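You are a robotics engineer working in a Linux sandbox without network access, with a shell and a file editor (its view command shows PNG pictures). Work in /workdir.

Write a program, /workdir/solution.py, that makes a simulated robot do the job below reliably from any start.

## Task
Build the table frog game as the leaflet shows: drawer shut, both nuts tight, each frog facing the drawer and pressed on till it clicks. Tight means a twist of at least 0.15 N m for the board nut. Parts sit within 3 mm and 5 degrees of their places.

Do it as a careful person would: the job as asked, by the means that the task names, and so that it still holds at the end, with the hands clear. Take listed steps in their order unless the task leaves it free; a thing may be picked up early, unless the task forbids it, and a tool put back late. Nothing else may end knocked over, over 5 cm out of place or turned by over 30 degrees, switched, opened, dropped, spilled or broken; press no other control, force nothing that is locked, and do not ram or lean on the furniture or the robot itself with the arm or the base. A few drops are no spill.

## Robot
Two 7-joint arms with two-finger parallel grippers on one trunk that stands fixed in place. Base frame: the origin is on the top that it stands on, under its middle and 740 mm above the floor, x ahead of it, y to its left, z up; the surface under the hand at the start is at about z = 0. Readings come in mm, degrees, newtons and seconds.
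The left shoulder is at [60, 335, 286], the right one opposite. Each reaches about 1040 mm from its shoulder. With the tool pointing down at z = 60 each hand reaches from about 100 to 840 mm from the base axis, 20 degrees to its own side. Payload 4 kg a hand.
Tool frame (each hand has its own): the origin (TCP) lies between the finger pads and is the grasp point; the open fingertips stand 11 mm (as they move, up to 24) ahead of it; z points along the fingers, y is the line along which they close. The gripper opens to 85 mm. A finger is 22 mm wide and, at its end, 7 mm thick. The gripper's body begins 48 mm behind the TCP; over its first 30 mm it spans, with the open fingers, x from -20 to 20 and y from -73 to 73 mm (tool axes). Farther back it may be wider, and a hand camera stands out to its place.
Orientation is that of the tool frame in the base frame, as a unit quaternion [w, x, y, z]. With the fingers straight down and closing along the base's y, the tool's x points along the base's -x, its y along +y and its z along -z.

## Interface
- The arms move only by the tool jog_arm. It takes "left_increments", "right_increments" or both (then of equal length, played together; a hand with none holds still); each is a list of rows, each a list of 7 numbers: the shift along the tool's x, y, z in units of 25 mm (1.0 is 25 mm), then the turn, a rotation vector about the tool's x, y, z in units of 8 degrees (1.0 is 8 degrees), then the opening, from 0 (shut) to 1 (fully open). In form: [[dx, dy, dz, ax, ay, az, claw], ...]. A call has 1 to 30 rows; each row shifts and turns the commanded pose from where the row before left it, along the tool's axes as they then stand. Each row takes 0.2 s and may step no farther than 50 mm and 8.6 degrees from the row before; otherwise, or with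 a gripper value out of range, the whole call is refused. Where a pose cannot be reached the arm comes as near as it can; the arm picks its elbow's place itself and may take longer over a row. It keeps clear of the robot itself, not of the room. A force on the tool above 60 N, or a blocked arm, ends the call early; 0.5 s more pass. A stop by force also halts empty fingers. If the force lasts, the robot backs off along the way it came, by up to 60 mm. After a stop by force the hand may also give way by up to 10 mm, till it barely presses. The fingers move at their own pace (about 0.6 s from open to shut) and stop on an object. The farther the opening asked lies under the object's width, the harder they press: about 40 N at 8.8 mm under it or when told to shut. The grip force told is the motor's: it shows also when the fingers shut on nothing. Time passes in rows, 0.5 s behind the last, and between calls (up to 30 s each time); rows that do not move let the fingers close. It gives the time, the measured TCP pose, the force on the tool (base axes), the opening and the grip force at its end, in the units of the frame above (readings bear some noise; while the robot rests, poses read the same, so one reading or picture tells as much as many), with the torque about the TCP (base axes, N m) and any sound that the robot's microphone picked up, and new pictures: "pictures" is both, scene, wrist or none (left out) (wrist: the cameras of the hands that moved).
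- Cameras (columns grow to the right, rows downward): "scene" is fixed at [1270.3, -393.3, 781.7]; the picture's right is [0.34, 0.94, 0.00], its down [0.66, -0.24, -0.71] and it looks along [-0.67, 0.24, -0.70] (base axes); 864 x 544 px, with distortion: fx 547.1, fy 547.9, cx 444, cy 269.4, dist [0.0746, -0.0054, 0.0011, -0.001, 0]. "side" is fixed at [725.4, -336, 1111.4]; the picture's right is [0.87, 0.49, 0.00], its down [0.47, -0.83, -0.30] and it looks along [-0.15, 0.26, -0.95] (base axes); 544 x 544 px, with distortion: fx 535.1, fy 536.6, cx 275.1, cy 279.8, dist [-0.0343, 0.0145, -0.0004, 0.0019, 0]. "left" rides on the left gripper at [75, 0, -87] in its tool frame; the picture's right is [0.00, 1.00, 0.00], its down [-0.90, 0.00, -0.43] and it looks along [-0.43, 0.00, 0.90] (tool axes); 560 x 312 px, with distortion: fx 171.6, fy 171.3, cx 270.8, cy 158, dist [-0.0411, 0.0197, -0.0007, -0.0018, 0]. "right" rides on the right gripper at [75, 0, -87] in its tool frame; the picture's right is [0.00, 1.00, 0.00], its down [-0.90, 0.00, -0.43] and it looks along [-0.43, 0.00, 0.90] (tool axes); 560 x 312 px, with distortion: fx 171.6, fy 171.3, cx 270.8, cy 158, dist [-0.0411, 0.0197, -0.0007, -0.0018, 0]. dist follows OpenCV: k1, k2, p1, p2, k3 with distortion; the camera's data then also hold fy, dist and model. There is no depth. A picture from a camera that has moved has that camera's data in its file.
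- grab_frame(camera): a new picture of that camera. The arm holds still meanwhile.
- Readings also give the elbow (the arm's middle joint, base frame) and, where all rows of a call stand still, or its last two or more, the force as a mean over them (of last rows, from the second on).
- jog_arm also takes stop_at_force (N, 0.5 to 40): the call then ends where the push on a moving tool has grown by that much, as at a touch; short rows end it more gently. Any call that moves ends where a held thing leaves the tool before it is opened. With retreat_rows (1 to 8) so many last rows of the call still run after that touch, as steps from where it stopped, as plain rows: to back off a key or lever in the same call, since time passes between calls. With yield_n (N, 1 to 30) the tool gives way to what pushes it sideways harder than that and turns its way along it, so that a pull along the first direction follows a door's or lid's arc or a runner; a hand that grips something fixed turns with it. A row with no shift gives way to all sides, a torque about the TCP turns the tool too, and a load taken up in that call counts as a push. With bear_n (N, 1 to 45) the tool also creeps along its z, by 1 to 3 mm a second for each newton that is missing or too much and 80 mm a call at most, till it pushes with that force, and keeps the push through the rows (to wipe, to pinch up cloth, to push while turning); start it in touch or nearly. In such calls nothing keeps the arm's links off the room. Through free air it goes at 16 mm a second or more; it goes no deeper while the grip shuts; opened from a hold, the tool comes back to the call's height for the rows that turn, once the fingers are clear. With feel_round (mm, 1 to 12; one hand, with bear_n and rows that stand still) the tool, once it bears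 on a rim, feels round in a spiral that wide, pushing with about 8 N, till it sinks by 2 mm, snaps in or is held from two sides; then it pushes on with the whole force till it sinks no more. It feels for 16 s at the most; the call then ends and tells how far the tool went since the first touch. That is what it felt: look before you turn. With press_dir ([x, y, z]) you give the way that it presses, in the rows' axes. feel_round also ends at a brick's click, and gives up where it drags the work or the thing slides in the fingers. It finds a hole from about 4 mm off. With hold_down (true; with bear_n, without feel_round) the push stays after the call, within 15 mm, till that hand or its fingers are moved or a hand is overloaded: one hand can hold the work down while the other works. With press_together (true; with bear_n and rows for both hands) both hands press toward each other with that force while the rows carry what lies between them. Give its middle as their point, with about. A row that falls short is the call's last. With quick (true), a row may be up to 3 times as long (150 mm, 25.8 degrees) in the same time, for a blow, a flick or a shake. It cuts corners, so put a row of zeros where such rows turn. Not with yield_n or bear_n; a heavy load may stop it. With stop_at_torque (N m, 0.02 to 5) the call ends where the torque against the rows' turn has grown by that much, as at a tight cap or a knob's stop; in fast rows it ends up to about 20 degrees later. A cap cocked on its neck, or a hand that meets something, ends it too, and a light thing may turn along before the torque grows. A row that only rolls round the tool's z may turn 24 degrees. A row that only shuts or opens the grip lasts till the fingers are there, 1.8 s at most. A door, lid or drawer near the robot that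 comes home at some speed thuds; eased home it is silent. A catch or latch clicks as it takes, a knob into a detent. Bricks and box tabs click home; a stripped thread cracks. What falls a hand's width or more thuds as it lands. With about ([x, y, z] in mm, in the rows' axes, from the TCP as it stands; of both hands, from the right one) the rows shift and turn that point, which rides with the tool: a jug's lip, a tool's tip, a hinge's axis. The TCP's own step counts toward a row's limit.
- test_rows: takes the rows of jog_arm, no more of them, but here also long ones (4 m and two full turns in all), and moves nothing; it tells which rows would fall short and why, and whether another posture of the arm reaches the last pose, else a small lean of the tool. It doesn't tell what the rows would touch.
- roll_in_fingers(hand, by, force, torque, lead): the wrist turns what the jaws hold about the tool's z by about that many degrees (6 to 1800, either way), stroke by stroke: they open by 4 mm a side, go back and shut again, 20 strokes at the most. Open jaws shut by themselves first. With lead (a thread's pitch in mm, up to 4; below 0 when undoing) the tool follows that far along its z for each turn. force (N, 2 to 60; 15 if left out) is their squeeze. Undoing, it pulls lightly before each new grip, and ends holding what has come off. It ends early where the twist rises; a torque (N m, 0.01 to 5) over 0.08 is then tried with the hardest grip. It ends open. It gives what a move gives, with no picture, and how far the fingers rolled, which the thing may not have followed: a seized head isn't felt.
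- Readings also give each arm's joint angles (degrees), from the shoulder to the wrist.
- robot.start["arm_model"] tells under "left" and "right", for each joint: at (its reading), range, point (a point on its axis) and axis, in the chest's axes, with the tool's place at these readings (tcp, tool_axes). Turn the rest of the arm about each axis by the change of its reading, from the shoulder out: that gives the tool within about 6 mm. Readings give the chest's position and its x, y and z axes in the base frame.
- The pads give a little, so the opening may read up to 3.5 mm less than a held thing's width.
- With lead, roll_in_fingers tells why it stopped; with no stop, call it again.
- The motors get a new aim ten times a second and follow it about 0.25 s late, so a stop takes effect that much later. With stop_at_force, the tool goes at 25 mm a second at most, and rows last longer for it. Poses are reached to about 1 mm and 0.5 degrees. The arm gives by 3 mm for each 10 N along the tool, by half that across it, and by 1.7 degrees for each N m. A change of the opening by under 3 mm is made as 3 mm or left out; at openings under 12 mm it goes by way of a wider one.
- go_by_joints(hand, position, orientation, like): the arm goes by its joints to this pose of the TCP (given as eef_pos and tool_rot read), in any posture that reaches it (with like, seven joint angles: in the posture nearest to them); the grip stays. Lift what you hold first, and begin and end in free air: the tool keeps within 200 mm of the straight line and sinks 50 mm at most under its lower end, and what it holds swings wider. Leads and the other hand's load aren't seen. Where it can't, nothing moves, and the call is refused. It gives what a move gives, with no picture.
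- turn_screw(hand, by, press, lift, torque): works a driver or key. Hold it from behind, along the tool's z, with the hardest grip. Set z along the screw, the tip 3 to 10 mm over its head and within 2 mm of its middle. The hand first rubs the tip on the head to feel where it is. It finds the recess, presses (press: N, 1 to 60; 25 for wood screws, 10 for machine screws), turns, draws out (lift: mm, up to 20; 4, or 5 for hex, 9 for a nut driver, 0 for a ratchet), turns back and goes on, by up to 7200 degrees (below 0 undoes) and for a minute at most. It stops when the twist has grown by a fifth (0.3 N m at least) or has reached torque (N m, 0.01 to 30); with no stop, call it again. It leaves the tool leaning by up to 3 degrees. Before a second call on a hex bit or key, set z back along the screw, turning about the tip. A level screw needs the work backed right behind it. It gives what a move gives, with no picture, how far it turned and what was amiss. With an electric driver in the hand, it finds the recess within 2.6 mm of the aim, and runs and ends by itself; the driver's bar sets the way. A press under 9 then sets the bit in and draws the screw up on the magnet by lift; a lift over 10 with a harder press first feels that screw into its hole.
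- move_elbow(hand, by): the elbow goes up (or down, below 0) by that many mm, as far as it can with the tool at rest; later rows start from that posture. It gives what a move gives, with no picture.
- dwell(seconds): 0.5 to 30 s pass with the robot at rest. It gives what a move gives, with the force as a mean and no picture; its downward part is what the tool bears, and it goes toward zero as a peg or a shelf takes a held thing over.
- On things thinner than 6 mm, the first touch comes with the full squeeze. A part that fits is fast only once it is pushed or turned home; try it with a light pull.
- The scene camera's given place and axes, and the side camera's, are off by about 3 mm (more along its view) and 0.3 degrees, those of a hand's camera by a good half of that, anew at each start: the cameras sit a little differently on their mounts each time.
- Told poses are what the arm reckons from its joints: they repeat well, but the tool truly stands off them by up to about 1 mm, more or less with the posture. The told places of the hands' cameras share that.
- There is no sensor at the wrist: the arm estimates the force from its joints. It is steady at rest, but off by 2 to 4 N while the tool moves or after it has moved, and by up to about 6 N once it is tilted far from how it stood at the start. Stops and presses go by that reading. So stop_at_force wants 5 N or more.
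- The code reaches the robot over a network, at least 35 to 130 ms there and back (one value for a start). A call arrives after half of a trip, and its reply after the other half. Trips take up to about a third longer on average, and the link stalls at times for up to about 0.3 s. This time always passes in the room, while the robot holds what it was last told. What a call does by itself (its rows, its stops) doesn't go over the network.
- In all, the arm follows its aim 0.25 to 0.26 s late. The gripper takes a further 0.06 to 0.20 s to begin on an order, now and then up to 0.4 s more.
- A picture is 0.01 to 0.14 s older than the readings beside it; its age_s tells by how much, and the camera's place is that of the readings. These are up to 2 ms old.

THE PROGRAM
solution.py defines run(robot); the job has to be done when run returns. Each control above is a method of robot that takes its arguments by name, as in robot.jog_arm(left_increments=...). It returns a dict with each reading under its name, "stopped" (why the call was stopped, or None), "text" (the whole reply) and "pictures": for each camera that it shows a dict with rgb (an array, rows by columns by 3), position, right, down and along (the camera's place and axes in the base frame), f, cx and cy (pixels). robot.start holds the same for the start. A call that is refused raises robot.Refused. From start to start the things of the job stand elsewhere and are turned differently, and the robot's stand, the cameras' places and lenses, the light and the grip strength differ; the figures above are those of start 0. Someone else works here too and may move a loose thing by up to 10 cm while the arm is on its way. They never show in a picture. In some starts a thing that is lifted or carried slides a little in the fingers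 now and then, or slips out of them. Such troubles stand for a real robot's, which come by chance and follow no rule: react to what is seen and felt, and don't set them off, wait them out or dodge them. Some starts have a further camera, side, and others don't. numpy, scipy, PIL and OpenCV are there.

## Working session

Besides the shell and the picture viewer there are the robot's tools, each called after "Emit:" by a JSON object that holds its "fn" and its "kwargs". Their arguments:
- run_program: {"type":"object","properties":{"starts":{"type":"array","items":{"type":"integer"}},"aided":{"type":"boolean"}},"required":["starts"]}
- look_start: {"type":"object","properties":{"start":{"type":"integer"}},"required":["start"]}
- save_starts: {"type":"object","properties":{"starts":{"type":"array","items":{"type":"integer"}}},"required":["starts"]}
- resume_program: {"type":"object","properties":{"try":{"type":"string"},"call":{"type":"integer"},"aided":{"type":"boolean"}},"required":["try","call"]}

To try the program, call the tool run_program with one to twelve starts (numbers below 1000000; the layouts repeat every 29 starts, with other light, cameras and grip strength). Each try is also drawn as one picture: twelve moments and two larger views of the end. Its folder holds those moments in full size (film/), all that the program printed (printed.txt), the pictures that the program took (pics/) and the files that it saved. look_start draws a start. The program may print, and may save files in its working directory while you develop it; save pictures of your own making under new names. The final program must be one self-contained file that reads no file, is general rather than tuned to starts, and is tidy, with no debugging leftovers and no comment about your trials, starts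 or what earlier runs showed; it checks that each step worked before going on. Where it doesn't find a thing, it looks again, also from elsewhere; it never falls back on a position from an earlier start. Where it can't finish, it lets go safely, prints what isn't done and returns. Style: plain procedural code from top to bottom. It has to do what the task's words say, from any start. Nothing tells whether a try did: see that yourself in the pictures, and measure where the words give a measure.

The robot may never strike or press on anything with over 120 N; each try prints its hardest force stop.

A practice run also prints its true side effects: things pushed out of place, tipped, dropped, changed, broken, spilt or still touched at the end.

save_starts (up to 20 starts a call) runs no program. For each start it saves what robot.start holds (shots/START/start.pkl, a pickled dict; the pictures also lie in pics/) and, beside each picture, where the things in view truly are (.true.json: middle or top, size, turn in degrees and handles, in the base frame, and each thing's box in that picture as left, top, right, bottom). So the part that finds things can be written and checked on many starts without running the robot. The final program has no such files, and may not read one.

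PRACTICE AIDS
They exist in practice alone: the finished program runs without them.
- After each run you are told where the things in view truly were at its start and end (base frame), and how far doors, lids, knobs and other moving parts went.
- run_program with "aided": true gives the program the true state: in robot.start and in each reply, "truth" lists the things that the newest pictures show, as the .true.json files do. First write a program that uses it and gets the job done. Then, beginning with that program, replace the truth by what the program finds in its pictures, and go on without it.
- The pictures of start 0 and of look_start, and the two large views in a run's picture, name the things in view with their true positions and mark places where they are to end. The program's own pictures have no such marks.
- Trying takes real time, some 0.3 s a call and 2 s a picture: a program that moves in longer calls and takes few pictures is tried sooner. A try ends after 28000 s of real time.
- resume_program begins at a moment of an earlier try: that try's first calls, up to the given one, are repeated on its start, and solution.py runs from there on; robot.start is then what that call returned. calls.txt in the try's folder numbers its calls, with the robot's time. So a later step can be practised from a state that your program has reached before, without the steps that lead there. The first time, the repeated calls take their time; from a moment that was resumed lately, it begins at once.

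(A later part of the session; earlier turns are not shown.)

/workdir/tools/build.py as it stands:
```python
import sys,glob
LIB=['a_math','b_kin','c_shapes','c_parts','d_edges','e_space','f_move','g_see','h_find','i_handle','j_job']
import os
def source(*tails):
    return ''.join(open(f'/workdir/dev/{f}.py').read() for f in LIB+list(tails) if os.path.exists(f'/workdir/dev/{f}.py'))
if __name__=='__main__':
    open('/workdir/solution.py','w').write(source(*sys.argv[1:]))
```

```bash
cd /workdir && df -h . | tail -1; du -sh runs; python3 tools/build.py x_dbg t8 t9 && python3 -c "import solution"
```

```text
/dev/vda        252G  2.6G   79G   4% /
1.1G	runs
```

Emit:
{"fn": "run_program", "kwargs": {"starts": [0,2,3,4,6,7,9,20], "aided": true}}

```text
start 0: the program ran to its end; ended at 1176 s after 377 calls; force stops 0; side effects: none; picture: runs/020_start0/film.png
truly, at the start (base frame, mm): frog game cabinet middle [471.0, 63.0, 40.0], turned 19.0 degrees; lane drawer middle [917.0, -156.0, 19.0], turned -53.0 degrees; lane divider middle [668.0, 13.0, 26.0], turned -22.0 degrees; lane divider middle [687.0, 59.0, 26.0], turned -22.0 degrees; painted backboard middle [706.0, 105.0, 74.0], turned -22.0 degrees; hole board middle [212.0, 103.0, 19.0], turned -12.0 degrees; mill wheel middle [561.0, -141.0, 13.0], turned -63.0 degrees; board nut middle [308.0, -33.0, 7.0], turned 28.0 degrees; board nut middle [346.0, -221.0, 7.0], turned 62.0 degrees; big brass frog middle [409.0, -207.0, 19.0], turned 114.0 degrees; small brass frog middle [408.0, -121.0, 14.0], turned -92.0 degrees; small brass frog middle [175.0, -116.0, 14.0], turned -78.0 degrees; leaflet middle [434.0, 321.0, 133.0], turned 4.0 degrees; board holder middle [687.0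, 59.0, 11.0], turned -22.0 degrees
truly, at the end (base frame, mm): frog game cabinet middle [427.0, -76.0, 40.0], turned 164.0 degrees; lane drawer middle [434.0, -51.0, 30.0], turned 164.0 degrees; lane divider middle [454.0, -74.0, 32.0], turned -106.0 degrees; lane divider middle [404.0, -60.0, 32.0], turned -106.0 degrees; painted backboard middle [710.0, 114.0, 74.0], turned -23.0 degrees; hole board middle [430.0, -64.0, 81.0], turned 163.0 degrees; mill wheel middle [561.0, -141.0, 13.0], turned -63.0 degrees; board nut middle [523.0, -60.0, 76.0], turned 179.0 degrees; board nut middle [354.0, -11.0, 76.0], turned -163.0 degrees; big brass frog middle [409.0, -207.0, 19.0], turned 114.0 degrees; small brass frog middle [479.0, -111.0, 93.0], turned 166.0 degrees; small brass frog middle [175.0, -116.0, 14.0], turned -78.0 degrees; board holder middle [687.0, 59.0, 11.0], turned -23.0 degrees; leaflet middle [434.0, 321.0, 133.0], turned 4.0 degrees
GAVE UP the small frog 1 didn't get into its place

start 2: the program ran to its end; ended at 1172 s after 398 calls; force stops 0; side effects: frog small is still touched; picture: runs/020_start2/film.png
truly, at the start (base frame, mm): frog game cabinet middle [474.0, 34.0, 40.0], turned 180.0 degrees; lane drawer middle [907.0, -102.0, 19.0], turned 166.0 degrees; lane divider middle [666.0, -101.0, 26.0], turned -11.0 degrees; lane divider middle [675.0, -52.0, 26.0], turned -11.0 degrees; painted backboard middle [684.0, -3.0, 74.0], turned -11.0 degrees; hole board middle [209.0, 20.0, 19.0], turned 89.0 degrees; mill wheel middle [545.0, -284.0, 13.0], turned -64.0 degrees; board nut middle [66.0, 70.0, 7.0], turned 95.0 degrees; board nut middle [66.0, -167.0, 7.0], turned 21.0 degrees; big brass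 frog middle [266.0, -274.0, 19.0], turned 151.0 degrees; small brass frog middle [399.0, -84.0, 14.0], turned -162.0 degrees; small brass frog middle [-11.0, -110.0, 14.0], turned -156.0 degrees; leaflet middle [518.0, 271.0, 133.0], turned 10.0 degrees; board holder middle [675.0, -52.0, 11.0], turned -11.0 degrees
truly, at the end (base frame, mm): frog game cabinet middle [401.0, -1.0, 40.0], turned 0.0 degrees; lane drawer middle [402.0, -27.0, 30.0], turned 0.0 degrees; lane divider middle [428.0, -10.0, 32.0], turned 89.0 degrees; painted backboard middle [686.0, 6.0, 74.0], turned -11.0 degrees; hole board middle [402.0, -13.0, 81.0], turned 0.0 degrees; mill wheel middle [545.0, -284.0, 13.0], turned -64.0 degrees; board nut middle [489.0, -43.0, 76.0], turned 62.0 degrees; board nut middle [313.0, -43.0, 76.0], turned -128.0 degrees; big brass frog middle [266.0, -274.0, 19.0], turned 151.0 degrees; small brass frog middle [342.0, 18.0, 92.0], turned -1.0 degrees; small brass frog middle [-15.0, -127.0, 80.0], turned -155.0 degrees
drawer: the cabinet slipped out of the fingers
board: the board slipped out of the fingers
small frog 2: no free way for the left arm
small frog 2: no free way for the left arm
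small frog 2: no free way for the left arm
small frog 2: no free way for the left arm
small frog 2: no free way for the left arm
GAVE UP the small frog 2 didn't get into its place

start 3: the program ran to its end; ended at 908 s after 298 calls; force stops 0; side effects: none; picture: runs/020_start3/film.png
truly, at the start (base frame, mm): frog game cabinet middle [569.0, -198.0, 40.0], turned 93.0 degrees; lane drawer middle [964.0, -139.0, 19.0], turned -83.0 degrees; lane divider middle [725.0, -108.0, 26.0], turned 0.0 degrees; lane divider middle [725.0, -58.0, 26.0], turned 0.0 degrees; painted backboard middle [725.0, -8.0, 74.0], turned 0.0 degrees; hole board middle [347.0, -9.0, 19.0], turned -69.0 degrees; mill wheel middle [393.0, -310.0, 13.0], turned 121.0 degrees; board nut middle [436.0, -231.0, 7.0], turned -13.0 degrees; board nut middle [326.0, -182.0, 7.0], turned -10.0 degrees; big brass frog middle [186.0, 118.0, 19.0], turned 41.0 degrees; small brass frog middle [421.0, -173.0, 14.0], turned -104.0 degrees; small brass frog middle [205.0, -1.0, 14.0], turned -1.0 degrees; leaflet middle [421.0, 289.0, 133.0], turned 5.0 degrees; board holder middle [725.0, -58.0, 11.0], turned 0.0 degrees
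truly, at the end (base frame, mm): frog game cabinet middle [500.0, 0.0, 40.0], turned -90.0 degrees; lane drawer middle [474.0, 0.0, 30.0], turned -90.0 degrees; lane divider middle [491.0, 26.0, 32.0], turned 0.0 degrees; lane divider middle [491.0, -25.0, 32.0], turned 0.0 degrees; painted backboard middle [725.0, -2.0, 74.0], turned 0.0 degrees; hole board middle [488.0, -1.0, 81.0], turned -90.0 degrees; mill wheel middle [393.0, -310.0, 13.0], turned 121.0 degrees; board nut middle [459.0, -88.0, 77.0], turned -109.0 degrees; board nut middle [457.0, 88.0, 76.0], turned -112.0 degrees; big brass frog middle [186.0, 118.0, 19.0], turned 41.0 degrees; small brass frog middle [421.0, -173.0, 14.0], turned -104.0 degrees; small brass frog middle [205.0, -1.0, 14.0], turned -1.0 degrees; board holder middle [725.0, -56.0, 11.0], turned 0.0 degrees; leaflet middle [421.0, 289.0, 133.0], turned 5.0 degrees
GAVE UP the nut 2 didn't get into its place

start 4: the program ran to its end; ended at 1110 s after 398 calls; force stops 0; side effects: none; picture: runs/020_start4/film.png
truly, at the start (base frame, mm): frog game cabinet middle [453.0, 19.0, 40.0], turned 5.0 degrees; lane drawer middle [904.0, -52.0, 19.0], turned -11.0 degrees; lane divider middle [700.0, -75.0, 26.0], turned 7.0 degrees; lane divider middle [694.0, -26.0, 26.0], turned 7.0 degrees; painted backboard middle [688.0, 24.0, 74.0], turned 7.0 degrees; hole board middle [228.0, 50.0, 19.0], turned 92.0 degrees; mill wheel middle [486.0, -122.0, 13.0], turned -118.0 degrees; board nut middle [192.0, 242.0, 7.0], turned 158.0 degrees; board nut middle [114.0, 53.0, 7.0], turned 120.0 degrees; big brass frog middle [139.0, -245.0, 19.0], turned -128.0 degrees; small brass frog middle [433.0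, 154.0, 14.0], turned 35.0 degrees; small brass frog middle [234.0, -193.0, 14.0], turned 177.0 degrees; leaflet middle [523.0, 312.0, 133.0], turned 7.0 degrees; board holder middle [694.0, -26.0, 11.0], turned 7.0 degrees
truly, at the end (base frame, mm): frog game cabinet middle [453.0, 19.0, 40.0], turned 4.0 degrees; lane drawer middle [454.0, -7.0, 30.0], turned 4.0 degrees; lane divider middle [479.0, 11.0, 32.0], turned 94.0 degrees; painted backboard middle [687.0, 36.0, 74.0], turned 7.0 degrees; hole board middle [454.0, 6.0, 81.0], turned 4.0 degrees; mill wheel middle [351.0, 142.0, 13.0], turned 95.0 degrees; board nut middle [368.0, -30.0, 76.0], turned 150.0 degrees; board nut middle [544.0, -16.0, 76.0], turned 105.0 degrees; big brass frog middle [139.0, -245.0, 19.0], turned -128.0 degrees; small brass frog middle [433.0, 154.0, 14.0], turned 35.0 degrees; small brass frog middle [393.0, 35.0, 92.0], turned 95.0 degrees; leaflet middle [523.0, 312.0, 133.0], turned 7.0 degrees; board holder middle [694.0, -23.0, 11.0], turned 7.0 degrees
small frog 1: the small frog 1 slipped out of the fingers
GAVE UP the small frog 1 didn't get into its place

start 6: the program ran to its end; ended at 302 s after 109 calls; force stops 0; side effects: frog drawer is still touched; picture: runs/020_start6/film.png
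truly, at the start (base frame, mm): frog game cabinet middle [453.0, -27.0, 40.0], turned 83.0 degrees; lane drawer middle [13.0, -180.0, 19.0], turned -90.0 degrees; lane divider middle [197.0, 31.0, 26.0], turned -166.0 degrees; lane divider middle [209.0, -18.0, 26.0], turned -166.0 degrees; painted backboard middle [221.0, -67.0, 74.0], turned -166.0 degrees; hole board middle [667.0, -97.0, 19.0], turned 22.0 degrees; mill wheel middle [347.0, 136.0, 13.0], turned 83.0 degrees; board nut middle [649.0, 129.0, 7.0], turned -53.0 degrees; board nut middle [583.0, 167.0, 7.0], turned -61.0 degrees; big brass frog middle [570.0, 243.0, 19.0], turned 12.0 degrees; small brass frog middle [817.0, 37.0, 14.0], turned 122.0 degrees; small brass frog middle [691.0, 184.0, 14.0], turned -64.0 degrees; board holder middle [209.0, -18.0, 11.0], turned -166.0 degrees; leaflet middle [502.0, -326.0, 133.0], turned 177.0 degrees
truly, at the end (base frame, mm): frog game cabinet middle [425.0, -99.0, 40.0], turned 165.0 degrees; lane drawer middle [15.0, -178.0, 89.0], turned -90.0 degrees; lane divider middle [197.0, 31.0, 26.0], turned -166.0 degrees; lane divider middle [209.0, -18.0, 26.0], turned -166.0 degrees; painted backboard middle [221.0, -67.0, 74.0], turned -166.0 degrees; hole board middle [667.0, -97.0, 19.0], turned 22.0 degrees; mill wheel middle [347.0, 136.0, 13.0], turned 83.0 degrees; board nut middle [649.0, 129.0, 7.0], turned -53.0 degrees; board nut middle [583.0, 167.0, 7.0], turned -61.0 degrees; big brass frog middle [570.0, 243.0, 19.0], turned 12.0 degrees; small brass frog middle [817.0, 37.0, 14.0], turned 122.0 degrees; small brass frog middle [691.0, 184.0, 14.0], turned -64.0 degrees; board holder middle [209.0, -18.0, 11.0], turned -166.0 degrees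; leaflet middle [502.0, -326.0, 133.0], turned 177.0 degrees
drawer: the drawer slipped out of the fingers
drawer: no free way for the left arm
drawer: no free way for the left arm
drawer: no free way for the left arm
drawer: no free way for the left arm
GAVE UP the drawer didn't get into its place

start 7: the program ran to its end; ended at 1245 s after 299 calls; force stops 0; side effects: none; picture: runs/020_start7/film.png
truly, at the start (base frame, mm): frog game cabinet middle [432.0, 16.0, 40.0], turned 180.0 degrees; lane drawer middle [885.0, -67.0, 19.0], turned -69.0 degrees; lane divider middle [621.0, -45.0, 26.0], turned -8.0 degrees; lane divider middle [628.0, 5.0, 26.0], turned -8.0 degrees; painted backboard middle [635.0, 54.0, 74.0], turned -8.0 degrees; hole board middle [181.0, -36.0, 19.0], turned 12.0 degrees; mill wheel middle [498.0, -151.0, 13.0], turned -43.0 degrees; board nut middle [166.0, -206.0, 7.0], turned 167.0 degrees; board nut middle [164.0, 121.0, 7.0], turned 55.0 degrees; big brass frog middle [282.0, -286.0, 19.0], turned 85.0 degrees; small brass frog middle [386.0, -116.0, 14.0], turned 9.0 degrees; small brass frog middle [247.0, -160.0, 14.0], turned 106.0 degrees; leaflet middle [435.0, 231.0, 133.0], turned -3.0 degrees; board holder middle [628.0, 5.0, 11.0], turned -8.0 degrees
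truly, at the end (base frame, mm): frog game cabinet middle [432.0, -44.0, 40.0], turned 7.0 degrees; lane drawer middle [436.0, -70.0, 30.0], turned 7.0 degrees; lane divider middle [408.0, -55.0, 32.0], turned 97.0 degrees; lane divider middle [460.0, -50.0, 32.0], turned 97.0 degrees; painted backboard middle [637.0, 64.0, 74.0], turned -8.0 degrees; hole board middle [402.0, -62.0, 81.0], turned 7.0 degrees; mill wheel middle [631.0, -159.0, 13.0], turned 1.0 degrees; board nut middle [318.0, -106.0, 77.0], turned 20.0 degrees; board nut middle [164.0, 121.0, 7.0], turned 55.0 degrees; big brass frog middle [282.0, -286.0, 19.0], turned 85.0 degrees; small brass frog middle [289.0, 101.0, 14.0], turned 128.0 degrees; small brass frog middle [247.0, -160.0, 14.0], turned 106.0 degrees; leaflet middle [435.0, 231.0, 133.0], turned -3.0 degrees; board holder middle [628.0, 6.0, 11.0], turned -8.0 degrees
GAVE UP the nut 1 didn't get into its place

start 9: the program ran to its end; ended at 645 s after 222 calls; force stops 0; side effects: none; picture: runs/020_start9/film.png
truly, at the start (base frame, mm): frog game cabinet middle [189.0, -89.0, 40.0], turned 96.0 degrees; lane drawer middle [339.0, -512.0, 19.0], turned 145.0 degrees; lane divider middle [209.0, -297.0, 26.0], turned -81.0 degrees; lane divider middle [259.0, -289.0, 26.0], turned -81.0 degrees; painted backboard middle [308.0, -281.0, 74.0], turned -81.0 degrees; hole board middle [366.0, 170.0, 19.0], turned 99.0 degrees; mill wheel middle [243.0, 129.0, 13.0], turned -50.0 degrees; board nut middle [132.0, 384.0, 7.0], turned -11.0 degrees; board nut middle [332.0, 349.0, 7.0], turned -40.0 degrees; big brass frog middle [153.0, 138.0, 19.0], turned -111.0 degrees; small brass frog middle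 [131.0, 243.0, 14.0], turned 13.0 degrees; small brass frog middle [417.0, -108.0, 14.0], turned -75.0 degrees; leaflet middle [601.0, -92.0, 133.0], turned -100.0 degrees; board holder middle [259.0, -289.0, 11.0], turned -81.0 degrees
truly, at the end (base frame, mm): frog game cabinet middle [279.0, -47.0, 40.0], turned -61.0 degrees; lane drawer middle [257.0, -61.0, 30.0], turned -61.0 degrees; lane divider middle [259.0, -30.0, 32.0], turned 29.0 degrees; lane divider middle [284.0, -76.0, 32.0], turned 29.0 degrees; painted backboard middle [317.0, -280.0, 74.0], turned -81.0 degrees; hole board middle [268.0, -53.0, 81.0], turned -61.0 degrees; mill wheel middle [243.0, 129.0, 13.0], turned -50.0 degrees; board nut middle [132.0, 384.0, 7.0], turned -11.0 degrees; board nut middle [200.0, 10.0, 76.0], turned -126.0 degrees; big brass frog middle [153.0, 138.0, 19.0], turned -111.0 degrees; small brass frog middle [131.0, 243.0, 14.0], turned 13.0 degrees; small brass frog middle [417.0, -108.0, 14.0], turned -75.0 degrees; board holder middle [259.0, -289.0, 11.0], turned -81.0 degrees; leaflet middle [601.0, -92.0, 133.0], turned -100.0 degrees
nut 2: there is no way to move the nut 2 to a free spot
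nut 2: there is no way to move the nut 2 to a free spot
nut 2: there is no way to move the nut 2 to a free spot
nut 2: there is no way to move the nut 2 to a free spot
nut 2: there is no way to move the nut 2 to a free spot
GAVE UP the nut 2 didn't get into its place

start 20: the program ran to its end; ended at 1079 s after 355 calls; force stops 0; side effects: frog small is still touched; picture: runs/020_start20/film.png
truly, at the start (base frame, mm): frog game cabinet middle [417.0, -17.0, 40.0], turned 14.0 degrees; lane drawer middle [898.0, -73.0, 19.0], turned -103.0 degrees; lane divider middle [680.0, 4.0, 26.0], turned -27.0 degrees; lane divider middle [703.0, 48.0, 26.0], turned -27.0 degrees; painted backboard middle [726.0, 93.0, 74.0], turned -27.0 degrees; hole board middle [195.0, 42.0, 19.0], turned 0.0 degrees; mill wheel middle [109.0, -76.0, 13.0], turned -66.0 degrees; board nut middle [6.0, -153.0, 7.0], turned -72.0 degrees; board nut middle [169.0, 216.0, 7.0], turned 118.0 degrees; big brass frog middle [237.0, -151.0, 19.0], turned -39.0 degrees; small brass frog middle [148.0, -273.0, 14.0], turned -60.0 degrees; small brass frog middle [85.0, -171.0, 14.0], turned 173.0 degrees; leaflet middle [435.0, 324.0, 133.0], turned -9.0 degrees; board holder middle [703.0, 48.0, 11.0], turned -27.0 degrees
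truly, at the end (base frame, mm): frog game cabinet middle [416.0, -16.0, 40.0], turned 13.0 degrees; lane drawer middle [423.0, -45.0, 30.0], turned 12.0 degrees; lane divider middle [394.0, -34.0, 32.0], turned 103.0 degrees; lane divider middle [445.0, -23.0, 32.0], turned 103.0 degrees; painted backboard middle [729.0, 99.0, 74.0], turned -27.0 degrees; hole board middle [419.0, -27.0, 81.0], turned 13.0 degrees; mill wheel middle [109.0, -76.0, 13.0], turned -66.0 degrees; board nut middle [340.0, -77.0, 76.0], turned -78.0 degrees; board nut middle [511.0, -37.0, 76.0], turned 100.0 degrees; big brass frog middle [237.0, -151.0, 19.0], turned -39.0 degrees; small brass frog middle [353.0, -11.0, 92.0], turned 13.0 degrees; small brass frog middle [383.0, 147.0, 70.0], turned -39.0 degrees; leaflet middle [435.0, 324.0, 133.0], turned -9.0 degrees; board holder middle [702.0, 47.0, 11.0], turned -27.0 degrees
nut 1: the fingers didn't get hold of the nut 1
small frog 2: no free way for the left arm
small frog 2: no free way for the left arm
small frog 2: no free way for the left arm
small frog 2: no free way for the left arm
small frog 2: no free way for the left arm
GAVE UP the small frog 2 didn't get into its place
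```

```bash
cd /workdir; cat > tools/lg.sh <<'E'
#!/bin/bash
# lg.sh run start from_pattern [nlines]
f=/workdir/runs/$(printf %03d $1)_start$2/log.txt
n=$(grep -n -m1 -- "$3" $f | cut -d: -f1)
sed -n "${n:-1},\$p" $f | head -${4:-60} | cut -c1-${5:-190}
E
chmod +x tools/lg.sh; tools/lg.sh 20 0 "checkpoint nut 2" 75
```

```text
1038.2 c307 == checkpoint nut 2 cpu 50 pics 90
1038.2 c307 fetch small frog 1 26 22 ['56', '58', '59']
1038.2 c307 pick small frog 1 ('small frog 1', 'right', 0) 56 [249.3 -79.1 0.1 | yaw 18.9 tilt 0.0] [249.3 -79.1 26.2 | yaw -71.1 tilt 0.0]
1046.2 c311   locate small frog 1 0.79 [-0.56 -0.22 0.06 | -0.01 -0.00 0.70]
1051.6 c315   grasp [-0.02 0.89 -0.44 | 0.11 -0.25 0.17] opening 32.4 of 32 40.4
1054.6 c318   held small frog 1 0.78 [-0.13 -0.30 -0.31 | -0.20 0.04 0.01]
1064.9 c321   held small frog 1 0.86 [-0.16 -0.36 -0.31 | -0.36 0.07 5.78]
1064.9 c321   locate cabinet 0.91 [0.12 0.17 -0.18 | -0.00 -0.02 -0.08]
1064.9 c321   locate board 0.89 [-0.04 -0.04 -0.13 | -0.06 -0.09 -0.01]
1064.9 c321   aim [0.19 -0.60 51.18 | -0.27 0.00 5.75]
1067.8 c323   held small frog 1 0.87 [-0.21 -0.57 0.14 | -0.23 0.13 6.05]
1067.8 c323   locate cabinet 0.86 [-0.06 0.04 -0.04 | 0.00 -0.01 0.06]
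1067.8 c323   locate board 0.91 [-0.00 -0.03 -0.03 | -0.04 0.01 -0.00]
1067.8 c323   aim [0.46 -0.13 0.10 | 0.05 0.25 0.44]
1069.0 c325     <jog_arm> {'stop_at_force': 7} stopped in row 3 (right hand): touch
1070.5 c325   slid [-0.21 -0.17 0.90 | -0.04 0.32 -0.13] [0.7, -1.6, 1.6]
1070.5 c326   held small frog 1 0.82 [-0.24 -0.40 -0.17 | -0.34 0.13 6.12]
1070.5 c326   inserted [-0.04 0.06 0.45 | -0.15 0.32 -0.05] [0.7, -1.6, 1.6]
1072.9 c327   pressed 12 [-0.21 -0.35 2.25 | -0.22 0.24 0.11] [-1.3, -1.8, 10.6]
1075.1 c328   pressed 17 [-0.34 -0.55 2.16 | -0.40 0.38 0.11] [-2.9, -2.8, 16.3]
1077.3 c329   pressed 22 [-0.23 -0.69 1.36 | -0.32 0.47 -0.05] [-4.4, -3.4, 20.8]
1079.5 c330   pressed 27 [-0.20 -1.42 -2.74 | -0.46 0.13 0.10] [-6.2, -2.8, 26.7]
1081.8 c331   pressed 32 [-0.20 -1.42 -2.74 | -0.46 0.13 0.10] [-7.4, -3.5, 30.8]
1081.8 c332     <jog_arm> {'stop_at_force': 7} stopped in row 2 (right hand): touch
1085.4 c333   pull stopped in row 2 (right hand): the force on the tool changed by as much as was asked; the commanded pose now lies on the row's line, as far along as the tool got [0.18 -0.
1088.8 c336   locate cabinet 0.90 [0.17 0.17 -0.27 | -0.02 -0.02 -0.02]
1088.8 c336   locate board 0.89 [0.03 -0.03 -0.12 | -0.01 -0.04 -0.01]
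1088.8 c336   locate small frog 1 0.79 [-0.08 0.28 0.59 | -1.23 0.00 8.94]
1088.8 c336   left small frog 1 [-0.08 0.28 0.59 | -1.23 0.00 9.20]
1099.0 c340   pressed on top [-2.16 2.05 64.39 | 135.34 -115.13 2.66] [-10.1, -7.0, 45.6]
1109.9 c346   locate cabinet 0.94 [-0.24 -0.19 0.43 | 0.02 0.06 0.01]
1109.9 c346   locate board 0.92 [-0.06 -0.05 0.02 | -0.05 -0.10 -0.00]
1109.9 c346   locate small frog 1 0.70 [0.86 -0.30 0.05 | 0.33 -0.06 -1.97]
1124.0 c350   pressed on top [-0.55 1.74 64.70 | 133.33 -117.74 2.18] [-8.2, -5.8, 44.0]
1134.8 c356   locate cabinet 0.94 [0.17 0.33 -0.28 | -0.01 0.01 0.00]
1134.8 c356   locate board 0.92 [0.01 -0.02 -0.01 | -0.04 -0.00 -0.02]
1134.8 c356   locate small frog 1 0.71 [-0.18 0.52 -0.08 | 0.92 -0.10 -0.78]
1148.8 c360   pressed on top [-0.95 1.15 65.33 | 133.44 -119.15 1.39] [-10.3, -4.9, 46.4]
1159.4 c366   locate cabinet 0.93 [-0.18 -0.06 0.18 | 0.00 0.01 0.03]
1159.4 c366   locate board 0.90 [-0.02 -0.04 0.01 | -0.06 -0.03 -0.01]
1159.4 c366   locate small frog 1 0.70 [-0.05 0.23 0.04 | 0.18 0.11 -2.48]
1173.6 c370   pressed on top [-1.14 2.41 64.80 | 131.11 -121.73 1.12] [-10.5, -4.0, 45.3]
```

```bash
cd /workdir && grep -h "pull " runs/020_start0/log.txt | cut -c190-; for s in 2 20; do echo; tools/lg.sh 20 $s "checkpoint nut 2" 200 | grep -v "locate cabinet\|locate board" | head -48; done
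```

```text
.58 -2.35 | -0.46 0.13 0.10] None [-0.32 -0.97 -2.85 | -0.30 0.15 0.26]

1048.0 c341 == checkpoint nut 2 cpu 54 pics 93
1048.0 c341 fetch small frog 1 28 18 ['49', '54', '60']
1048.0 c341 pick small frog 1 ('small frog 1', 'right', 0) 49 [611.6 -201.4 0.3 | yaw 177.8 tilt 0.0] [611.6 -201.4 26.4 | yaw 87.8 tilt 0.0]
1060.2 c344   locate small frog 1 0.71 [-1.54 0.83 -0.03 | -0.02 0.01 2.00]
1065.8 c348   grasp [0.04 -0.14 -0.70 | -0.00 0.14 0.29] opening 32.4 of 32 35.6
1068.8 c351   held small frog 1 0.78 [0.17 -0.08 0.54 | 0.00 0.03 -0.70]
1081.6 c354   held small frog 1 0.76 [0.11 0.04 0.64 | 0.59 -0.04 -0.78]
1081.6 c354   aim [0.24 0.43 51.81 | 0.92 0.28 -0.57]
1084.5 c356   held small frog 1 0.77 [0.16 -0.24 1.91 | 1.60 -0.02 -2.28]
1084.5 c356   aim [0.35 -0.73 1.69 | 1.18 -0.19 -1.55]
1085.7 c358   held small frog 1 0.77 [0.21 -0.60 2.28 | 1.19 -0.01 -1.63]
1085.7 c358   aim [-0.01 -0.38 0.64 | -0.54 -0.20 0.38]
1088.1 c360   slid [-0.26 0.22 0.92 | 0.27 0.14 0.38] [0.5, -1.8, 3.5]
1088.1 c361   held small frog 1 0.72 [0.24 -0.65 2.41 | 1.43 0.01 -0.46]
1088.1 c361   inserted [0.41 -0.06 1.12 | 0.51 0.17 1.54] [0.5, -1.8, 3.5]
1090.5 c362   pressed 12 [0.65 -0.19 2.92 | 0.43 0.09 1.55] [-1.3, -3.9, 11.0]
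1092.8 c363   pressed 17 [0.75 -0.19 2.92 | 0.43 0.09 1.55] [-2.4, -5.4, 17.2]
1095.0 c364   pressed 22 [1.18 -0.22 2.32 | 0.35 0.01 1.55] [-3.4, -6.2, 21.2]
1097.3 c365   pressed 27 [0.94 0.56 -2.09 | 0.59 0.09 1.55] [-3.7, -5.7, 26.6]
1099.5 c366   pressed 32 [0.94 0.56 -2.19 | 0.59 0.09 1.55] [-4.7, -6.8, 30.7]
1099.5 c367     <jog_arm> {'stop_at_force': 7} stopped in row 2 (right hand): touch
1103.2 c368   pull stopped in row 2 (right hand): the force on the tool changed by as much as was asked; the commanded pose now lies on the row's line, as far along as the tool got [0.71 -0.
1106.3 c371   locate small frog 1 0.68 [0.51 0.31 0.37 | -0.38 0.09 -1.58]
1106.3 c371   left small frog 1 [0.50 0.32 0.37 | -0.39 0.08 -0.20]
1112.6 c375     <jog_arm> {'bear_n': 45, 'press_dir': [-0.007059955607703334, 0.004263180901109607, 0.9999659905793905]} heard: snap
1116.3 c375   pressed on top [1.63 5.94 61.81 | 126.87 -127.23 1.22] [-7.8, -8.7, 44.7]
1138.9 c382   locate small frog 1 0.64 [0.02 -0.55 0.04 | 0.77 -0.12 -1.28]
1138.9 c382 == checkpoint small frog 1 cpu 56 pics 102
1138.9 c382 fetch small frog 2 28 0 []
1138.9 c382 stopover small frog 2 [208.9 99.7 18.2 | yaw -141.5 tilt 77.7]
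1138.9 c382 pick small frog 2 ('small frog 2', 'left', 28) 22 [-7.1 -89.8 19.0 | yaw -155.9 tilt 77.5] [-10.7 -103.4 33.7 | yaw -104.8 tilt 22.5]
1150.8 c386   locate small frog 2 0.76 [-0.36 0.85 -0.34 | 1.71 -0.78 -0.81]
1156.3 c390   grasp [0.26 0.15 -0.45 | 0.15 -0.33 0.11] opening 31.3 of 32 36.3
1159.4 c393   held small frog 2 0.67 [1.10 -0.29 -0.04 | 0.06 -0.40 -0.03]
1159.4 c393 TROUBLE small frog 2 no free way for the left arm
1159.4 c393 fetch small frog 2 28 0 []
1159.4 c393 stopover small frog 2 [208.9 99.7 18.2 | yaw -141.5 tilt 77.7]
1159.4 c393 TROUBLE small frog 2 no free way for the left arm
1159.4 c393 fetch small frog 2 28 0 []
1159.4 c393 stopover small frog 2 [208.9 99.7 18.2 | yaw -141.5 tilt 77.7]
1159.4 c393 TROUBLE small frog 2 no free way for the left arm
1159.4 c393 fetch small frog 2 28 0 []
1159.4 c393 stopover small frog 2 [208.9 99.7 18.2 | yaw -141.5 tilt 77.7]
1159.4 c393 TROUBLE small frog 2 no free way for the left arm
1159.4 c393 fetch small frog 2 28 0 []
1159.4 c393 stopover small frog 2 [208.9 99.7 18.2 | yaw -141.5 tilt 77.7]
1159.4 c393 TROUBLE small frog 2 no free way for the left arm

 922.0 c275 == checkpoint nut 2 cpu 40 pics 82
 922.0 c275 fetch small frog 1 28 0 []
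 922.0 c275 stopover small frog 1 [290.3 118.9 0.0 | yaw -166.5 tilt 0.0]
 922.0 c275 pick small frog 1 ('small frog 1', 'right', 25) 39 [126.3 -270.9 17.4 | yaw -60.2 tilt 78.4] [154.1 -274.7 24.3 | yaw 171.4 tilt 56.6]
 936.4 c279   locate small frog 1 0.75 [1.69 1.99 0.76 | -0.52 -1.21 0.28]
 942.2 c283   grasp [0.40 0.35 -0.22 | 0.13 0.17 0.08] opening 33.8 of 32 44.4
 945.2 c286   held small frog 1 0.69 [0.57 -0.69 -0.36 | -3.15 -0.06 0.68]
 953.7 c290   held small frog 1 0.62 [0.29 -0.33 -0.33 | -3.00 0.56 -1.09]
 957.5 c292   set down small frog 1 [0.40 0.33 0.89 | -0.11 0.12 -0.04] [0.8, -1.8, 5.5]
 960.6 c295   locate small frog 1 0.81 [-1.25 0.11 0.27 | 0.00 0.00 2.05]
 960.6 c295 fetch small frog 1 28 20 ['49', '53', '55']
 960.6 c295 pick small frog 1 ('small frog 1', 'right', 0) 49 [291.2 118.6 0.3 | yaw -164.5 tilt 0.0] [291.2 118.6 26.3 | yaw 105.5 tilt 0.0]
 966.9 c299   locate small frog 1 0.74 [0.18 0.95 -0.06 | -0.01 -0.01 1.88]
 972.5 c303   grasp [0.18 -0.34 -0.72 | -0.14 -0.20 -0.01] opening 32.4 of 32 44.3
 975.5 c306   held small frog 1 0.68 [-0.14 0.11 -0.12 | 0.13 -0.16 -0.49]
 985.6 c309   held small frog 1 0.78 [-0.11 0.37 -0.36 | 0.73 -0.26 -0.36]
 985.6 c309   aim [-0.66 -0.92 51.02 | 1.15 0.06 -0.25]
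 988.5 c311   held small frog 1 0.77 [-0.12 -0.14 0.95 | 1.14 -0.34 -0.28]
 988.5 c311   aim [-0.66 -0.67 0.87 | 0.55 -0.11 -0.00]
 989.6 c313     <jog_arm> {'stop_at_force': 7} stopped in row 3 (right hand): touch
 991.1 c313   slid [0.08 -0.29 1.07 | -0.09 -0.03 -0.00] [1.1, 1.7, 2.5]
 991.1 c314   held small frog 1 0.71 [-0.03 -0.05 0.76 | 1.39 -0.41 -0.66]
 991.1 c314   inserted [0.30 0.29 0.99 | 0.16 -0.11 -0.38] [1.1, 1.7, 2.5]
 993.5 c315   pressed 12 [0.32 0.53 2.69 | 0.25 -0.04 -0.38] [-0.4, -0.3, 10.7]
 995.7 c316   pressed 17 [0.34 0.62 2.59 | 0.25 -0.04 -0.38] [-1.5, -1.7, 16.8]
 995.7 c317     <jog_arm> {'bear_n': 22, 'press_dir': [-0.0233531658946598, -0.007100530190250616, 0.9997020616732335]} heard: snap
 997.9 c317   pressed 22 [-0.02 0.41 1.39 | 0.25 -0.04 -0.38] [-1.9, -3.8, 21.5]
1001.0 c320   locate small frog 1 0.70 [0.32 -0.31 0.24 | -1.02 0.14 -0.71]
1001.0 c320   left small frog 1 [0.32 -0.32 0.24 | -1.02 0.14 -1.09]
1001.0 c320 == checkpoint small frog 1 cpu 44 pics 92
1001.0 c320 fetch small frog 2 28 0 []
1001.0 c320 stopover small frog 2 [331.1 134.4 18.2 | yaw -38.1 tilt 77.7]
1001.0 c320 pick small frog 2 ('small frog 2', 'left', 30) 20 [98.7 -154.5 18.0 | yaw 170.9 tilt 78.0] [92.6 -160.3 33.8 | yaw -135.9 tilt 0.5]
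1018.4 c325   locate small frog 2 0.61 [0.18 -0.29 0.07 | -0.32 -0.09 -0.79]
1024.3 c329   grasp [-0.27 -0.57 -0.40 | -0.25 0.02 -0.22] opening 31.7 of 32 44.3
1027.4 c332   held small frog 2 0.70 [-0.05 0.12 0.35 | 1.07 0.04 -0.20]
1034.0 c335   held small frog 2 0.59 [-4.62 1.15 2.92 | 0.33 0.47 -0.03]
1037.7 c337   set down small frog 2 [-0.64 0.47 0.23 | 0.07 -0.01 -0.14] [-0.7, 0.2, 2.8]
1040.5 c340   locate small frog 2 0.79 [-0.23 -0.67 0.08 | -0.23 0.26 0.15]
1040.5 c340 fetch small frog 2 28 0 []
1040.5 c340 stopover small frog 2 [291.0 119.4 0.0 | yaw -121.6 tilt 0.0]
1040.5 c340 pick small frog 2 ('small frog 2', 'left', 26) 36 [331.1 134.8 18.2 | yaw -38.9 tilt 77.9] [356.6 140.7 27.1 | yaw 13.3 tilt 45.1]
1046.7 c343   locate small frog 2 0.76 [0.30 0.48 1.37 | 1.15 -0.19 -0.55]
1052.2 c347   grasp [0.28 -0.52 -0.52 | 0.00 -0.34 -0.07] opening 33.8 of 32 44.7
1055.2 c350   held small frog 2 0.72 [-0.72 -0.12 -0.66 | -2.35 1.09 0.60]
1055.2 c350 TROUBLE small frog 2 no free way for the left arm
1055.2 c350 fetch small frog 2 28 0 []
1055.2 c350 stopover small frog 2 [291.0 119.4 0.0 | yaw -121.6 tilt 0.0]
```

```bash
cd /workdir && tools/lg.sh 20 4 "checkpoint nut 2" 200 | grep -v "locate cabinet\|locate board" | head -50; echo; tools/lg.sh 20 3 "checkpoint nut 1" 200 230| grep -v "locate cabinet\|locate board" | head -30
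```

```text
 862.5 c269 == checkpoint nut 2 cpu 44 pics 78
 862.5 c269 fetch small frog 1 28 0 []
 862.5 c269 stopover small frog 1 [369.6 -177.5 18.2 | yaw 132.7 tilt 77.7]
 862.5 c269 pick small frog 1 ('small frog 1', 'right', 33) 19 [245.9 -175.9 18.0 | yaw 177.1 tilt 77.9] [243.9 -178.2 32.7 | yaw 49.1 tilt 21.9]
 871.0 c273   locate small frog 1 0.88 [-0.46 -1.02 -0.34 | -0.96 0.81 0.06]
 876.0 c277   grasp [-0.08 0.42 -0.97 | -0.09 0.20 -0.28] opening 31.3 of 32 37.6
 879.0 c280   held small frog 1 0.78 [-1.03 0.32 0.80 | 0.58 -0.05 -0.12]
 880.8 c282   held small frog 1 0.79 [-1.08 0.28 0.91 | 0.61 -0.08 -0.13]
 884.2 c284   set down small frog 1 [-0.96 0.36 -0.16 | 0.04 0.06 0.12] [1.1, 0.1, 3.4]
 886.9 c287   locate small frog 1 0.82 [-0.22 0.05 -0.49 | -0.47 0.19 -0.50]
 886.9 c287 fetch small frog 1 28 0 []
 886.9 c287 stopover small frog 1 [370.1 -181.2 0.0 | yaw -175.7 tilt 0.0]
 886.9 c287 pick small frog 1 ('small frog 1', 'left', 26) 38 [370.5 -177.3 18.1 | yaw 133.3 tilt 77.8] [344.3 -179.2 27.0 | yaw -176.7 tilt 45.2]
 899.1 c292   locate small frog 1 0.78 [0.46 1.22 2.39 | 0.85 -0.39 0.32]
 904.8 c296   grasp [-0.34 0.45 -0.68 | -0.39 0.05 0.11] opening 33.8 of 32 37.7
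 907.7 c299   held small frog 1 0.81 [-0.84 -0.42 -0.27 | -3.51 1.18 0.84]
 907.7 c300     <go_by_joints> {'hand': 'left'} heard: thud / stopped (left hand): the held thing left the tool; the commanded pose is now the measured one
 909.5 c300 TROUBLE small frog 1 the small frog 1 slipped out of the fingers
 926.2 c307   locate small frog 1 0.18 [-122.32 31.63 26.66 | 0.02 -0.43 0.15]
 926.2 c307   locate small frog 1 0.11 [-121.70 37.51 27.06 | 3.67 -1.48 -0.44]
 933.6 c311   far small frog 1 0.87 0.56 0.59 [189.1 -216.7 18.0 | yaw -138.8 tilt 78.5]
 952.4 c318   near small frog 1 0.83 0.58 0.54 [187.4 -212.8 17.8 | yaw -80.9 tilt 78.6]
 952.4 c318 fetch small frog 1 28 0 []
 952.4 c318 stopover small frog 1 [248.8 -80.1 0.0 | yaw 94.3 tilt 0.0]
 952.4 c318 pick small frog 1 ('small frog 1', 'right', 25) 35 [187.4 -212.8 17.8 | yaw -80.9 tilt 78.6] [212.2 -225.7 24.7 | yaw 152.6 tilt 56.4]
 971.4 c323   locate small frog 1 0.60 [-3.19 2.30 -0.67 | 3.73 -1.30 -0.59]
 976.8 c327   grasp [0.44 -0.09 -0.25 | -0.03 -0.09 -0.01] opening 32.0 of 32 38.5
 979.7 c330   held small frog 1 0.59 [-2.97 1.13 0.67 | 1.22 0.08 -0.25]
 988.1 c333   held small frog 1 0.55 [-3.15 0.96 0.62 | 1.24 0.12 0.40]
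 991.6 c335   set down small frog 1 [0.20 0.04 -0.85 | 0.15 0.01 -0.11] [-3.5, -1.0, -1.7]
 994.1 c338   locate small frog 1 0.50 [5.43 -3.17 -0.43 | 0.00 0.00 -6.23]
 994.1 c338 fetch small frog 1 28 20 ['45', '50', '50']
 994.1 c338 pick small frog 1 ('small frog 1', 'left', 0) 45 [251.5 -74.2 -0.4 | yaw 87.9 tilt 0.0] [251.5 -74.2 25.6 | yaw -2.1 tilt 0.0]
1006.4 c343   locate small frog 1 0.57 [0.41 -3.10 0.44 | 0.00 -0.01 2.44]
1012.3 c347   grasp [0.17 -0.21 -1.47 | -0.13 -0.11 -0.21] opening 33.5 of 32 37.2
1015.2 c350   held small frog 1 0.39 [-0.07 -0.13 -5.99 | -2.46 -0.01 0.73]
1022.3 c353   held small frog 1 0.44 [0.04 -0.72 -5.40 | -3.14 -0.04 1.42]
1022.3 c353   aim [0.02 -0.91 49.41 | -0.11 0.02 -0.02]
1025.1 c355   held small frog 1 0.40 [-0.04 0.16 -2.33 | 1.16 -0.01 1.46]
1025.1 c355   aim [0.13 0.87 -0.02 | 0.07 0.02 -0.08]
1026.1 c357     <jog_arm> {'stop_at_force': 7} stopped in row 3 (left hand): touch
1027.3 c357   slid [-0.67 -0.39 5.98 | 0.07 0.02 -0.08] [-0.5, 0.0, 0.2]
1027.3 c358     <jog_arm> {'bear_n': 9, 'press_dir': [0.0011977179943921982, -0.00038992482034441804, 0.9999992067148056], 'feel_round': 2} the left tool went since the first touch: [0.3, -3
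1032.2 c358   felt [-0.72 -3.80 -1.00 | -0.09 0.03 -0.08] [-1.0, 1.1, 1.4]
1032.2 c359   held small frog 1 0.43 [0.13 -0.37 -5.35 | -2.78 -0.03 -0.59]
1032.2 c359   inserted [-0.32 -3.67 -0.70 | -0.09 0.03 -0.08] [-1.0, 1.1, 1.4]
1034.5 c360   pressed 12 [-0.13 -3.63 0.09 | -0.17 0.27 -0.15] [-2.0, 2.8, 11.8]
1036.7 c361   pressed 17 [-0.08 -3.70 0.10 | -0.08 0.35 -0.15] [-3.1, 4.0, 17.9]
1038.8 c362   pressed 22 [0.05 -3.84 -0.10 | -0.17 0.27 -0.15] [-3.9, 4.6, 21.8]
1041.0 c363   pressed 27 [0.27 -4.65 -3.60 | -0.33 0.12 0.01] [-3.9, 3.3, 26.5]

 659.3 c249 == checkpoint nut 1 cpu 42 pics 71
 659.3 c249 fetch nut 2 24 24 ['47', '47', '47']
 659.3 c249 pick nut 2 ('nut 2', 'right', 7) 47 [434.5 -232.0 -0.0 | yaw 0.0 tilt 0.0] [434.5 -232.0 26.0 | yaw 90.0 tilt 0.0]
 670.4 c254   locate nut 2 0.97 [-0.32 0.21 -0.05 | 0.00 0.00 -0.00]
 675.7 c258   grasp [0.20 0.46 -0.07 | 0.00 0.16 0.16] opening 25.2 of 25.5 49.5
 678.6 c261   held nut 2 0.90 [-0.00 -0.22 0.22 | 0.54 0.06 0.00]
 684.7 c263   held nut 2 0.97 [0.01 -0.19 0.28 | 0.74 0.10 0.00]
 684.7 c263   aim [-1.89 0.04 50.21 | 0.82 0.10 -0.04]
 687.6 c265   held nut 2 1.00 [0.02 -0.18 0.17 | 1.12 0.13 0.00]
 687.6 c265   aim [-0.09 -0.48 -0.38 | 0.62 0.08 -0.19]
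 688.5 c267     <jog_arm> {'stop_at_force': 6} stopped in row 4 (right hand): touch
 689.9 c267   nut down [-0.17 0.72 6.82 | -0.06 0.08 -0.19] [1.9, 0.9, 0.2]
 689.9 c268     <roll_in_fingers> {'hand': 'right', 'by': 1800, 'force': 20, 'torque': 0.25, 'lead': 1} fingers rolled: 900.0 / strokes: 6
 751.0 c268   rolled [-0.38 -0.52 7.02 | 0.62 3.61 179.78]
 751.0 c269     <roll_in_fingers> {'hand': 'right', 'by': 1800, 'force': 20, 'torque': 0.25, 'lead': 1} fingers rolled: 900.0 / strokes: 6
 823.1 c269   rolled [-0.14 -0.27 7.12 | 1.88 3.42 179.44]
 824.6 c271   locate nut 2 0.84 [0.39 2.36 -0.57 | -0.45 0.02 0.00]
 824.6 c271   left nut 2 [-0.57 -2.65 6.65 | 1.84 2.72 179.45]
 833.0 c275     <roll_in_fingers> {'hand': 'right', 'by': 1800, 'force': 20, 'torque': 0.25, 'lead': 1} fingers rolled: 355.0 / strokes: 3 / stopped: the grip shut on nothing
 876.8 c275   rolled [-1.01 -1.98 10.96 | -2.28 -1.56 -135.23]
 878.4 c277   locate nut 2 0.50 [-4.28 0.17 -0.11 | -0.27 -0.00 0.00]
 878.4 c277   left nut 2 [2.14 0.90 10.69 | -2.41 -1.25 -135.23]
 885.2 c281     <roll_in_fingers> {'hand': 'right', 'by': 1800, 'force': 20, 'torque': 0.25, 'lead': 1} fingers rolled: 0.0 / strokes: 0 / stopped: the jaws are shut, and hold nothing
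 887.6 c281   rolled [2.17 1.04 10.89 | -2.28 -1.17 -135.24]
 889.2 c283   locate nut 2 0.66 [-2.50 1.12 0.14 | -0.21 0.05 -0.00]
 889.2 c283   left nut 2 [4.74 2.01 10.94 | -2.33 -0.90 -135.24]
 894.3 c286     <roll_in_fingers> {'hand': 'right', 'by': 1800, 'force': 20, 'torque': 0.25, 'lead': 1} fingers rolled: 0.0 / strokes: 0 / stopped: the jaws are shut, and hold nothing
 896.6 c286   rolled [4.74 2.01 10.94 | -2.33 -0.90 -135.24]
 898.2 c288   locate nut 2 0.74 [0.25 0.50 -0.03 | 0.14 -0.01 0.00]
 898.2 c288   left nut 2 [4.92 1.48 10.92 | -2.27 -1.08 -135.24]
```

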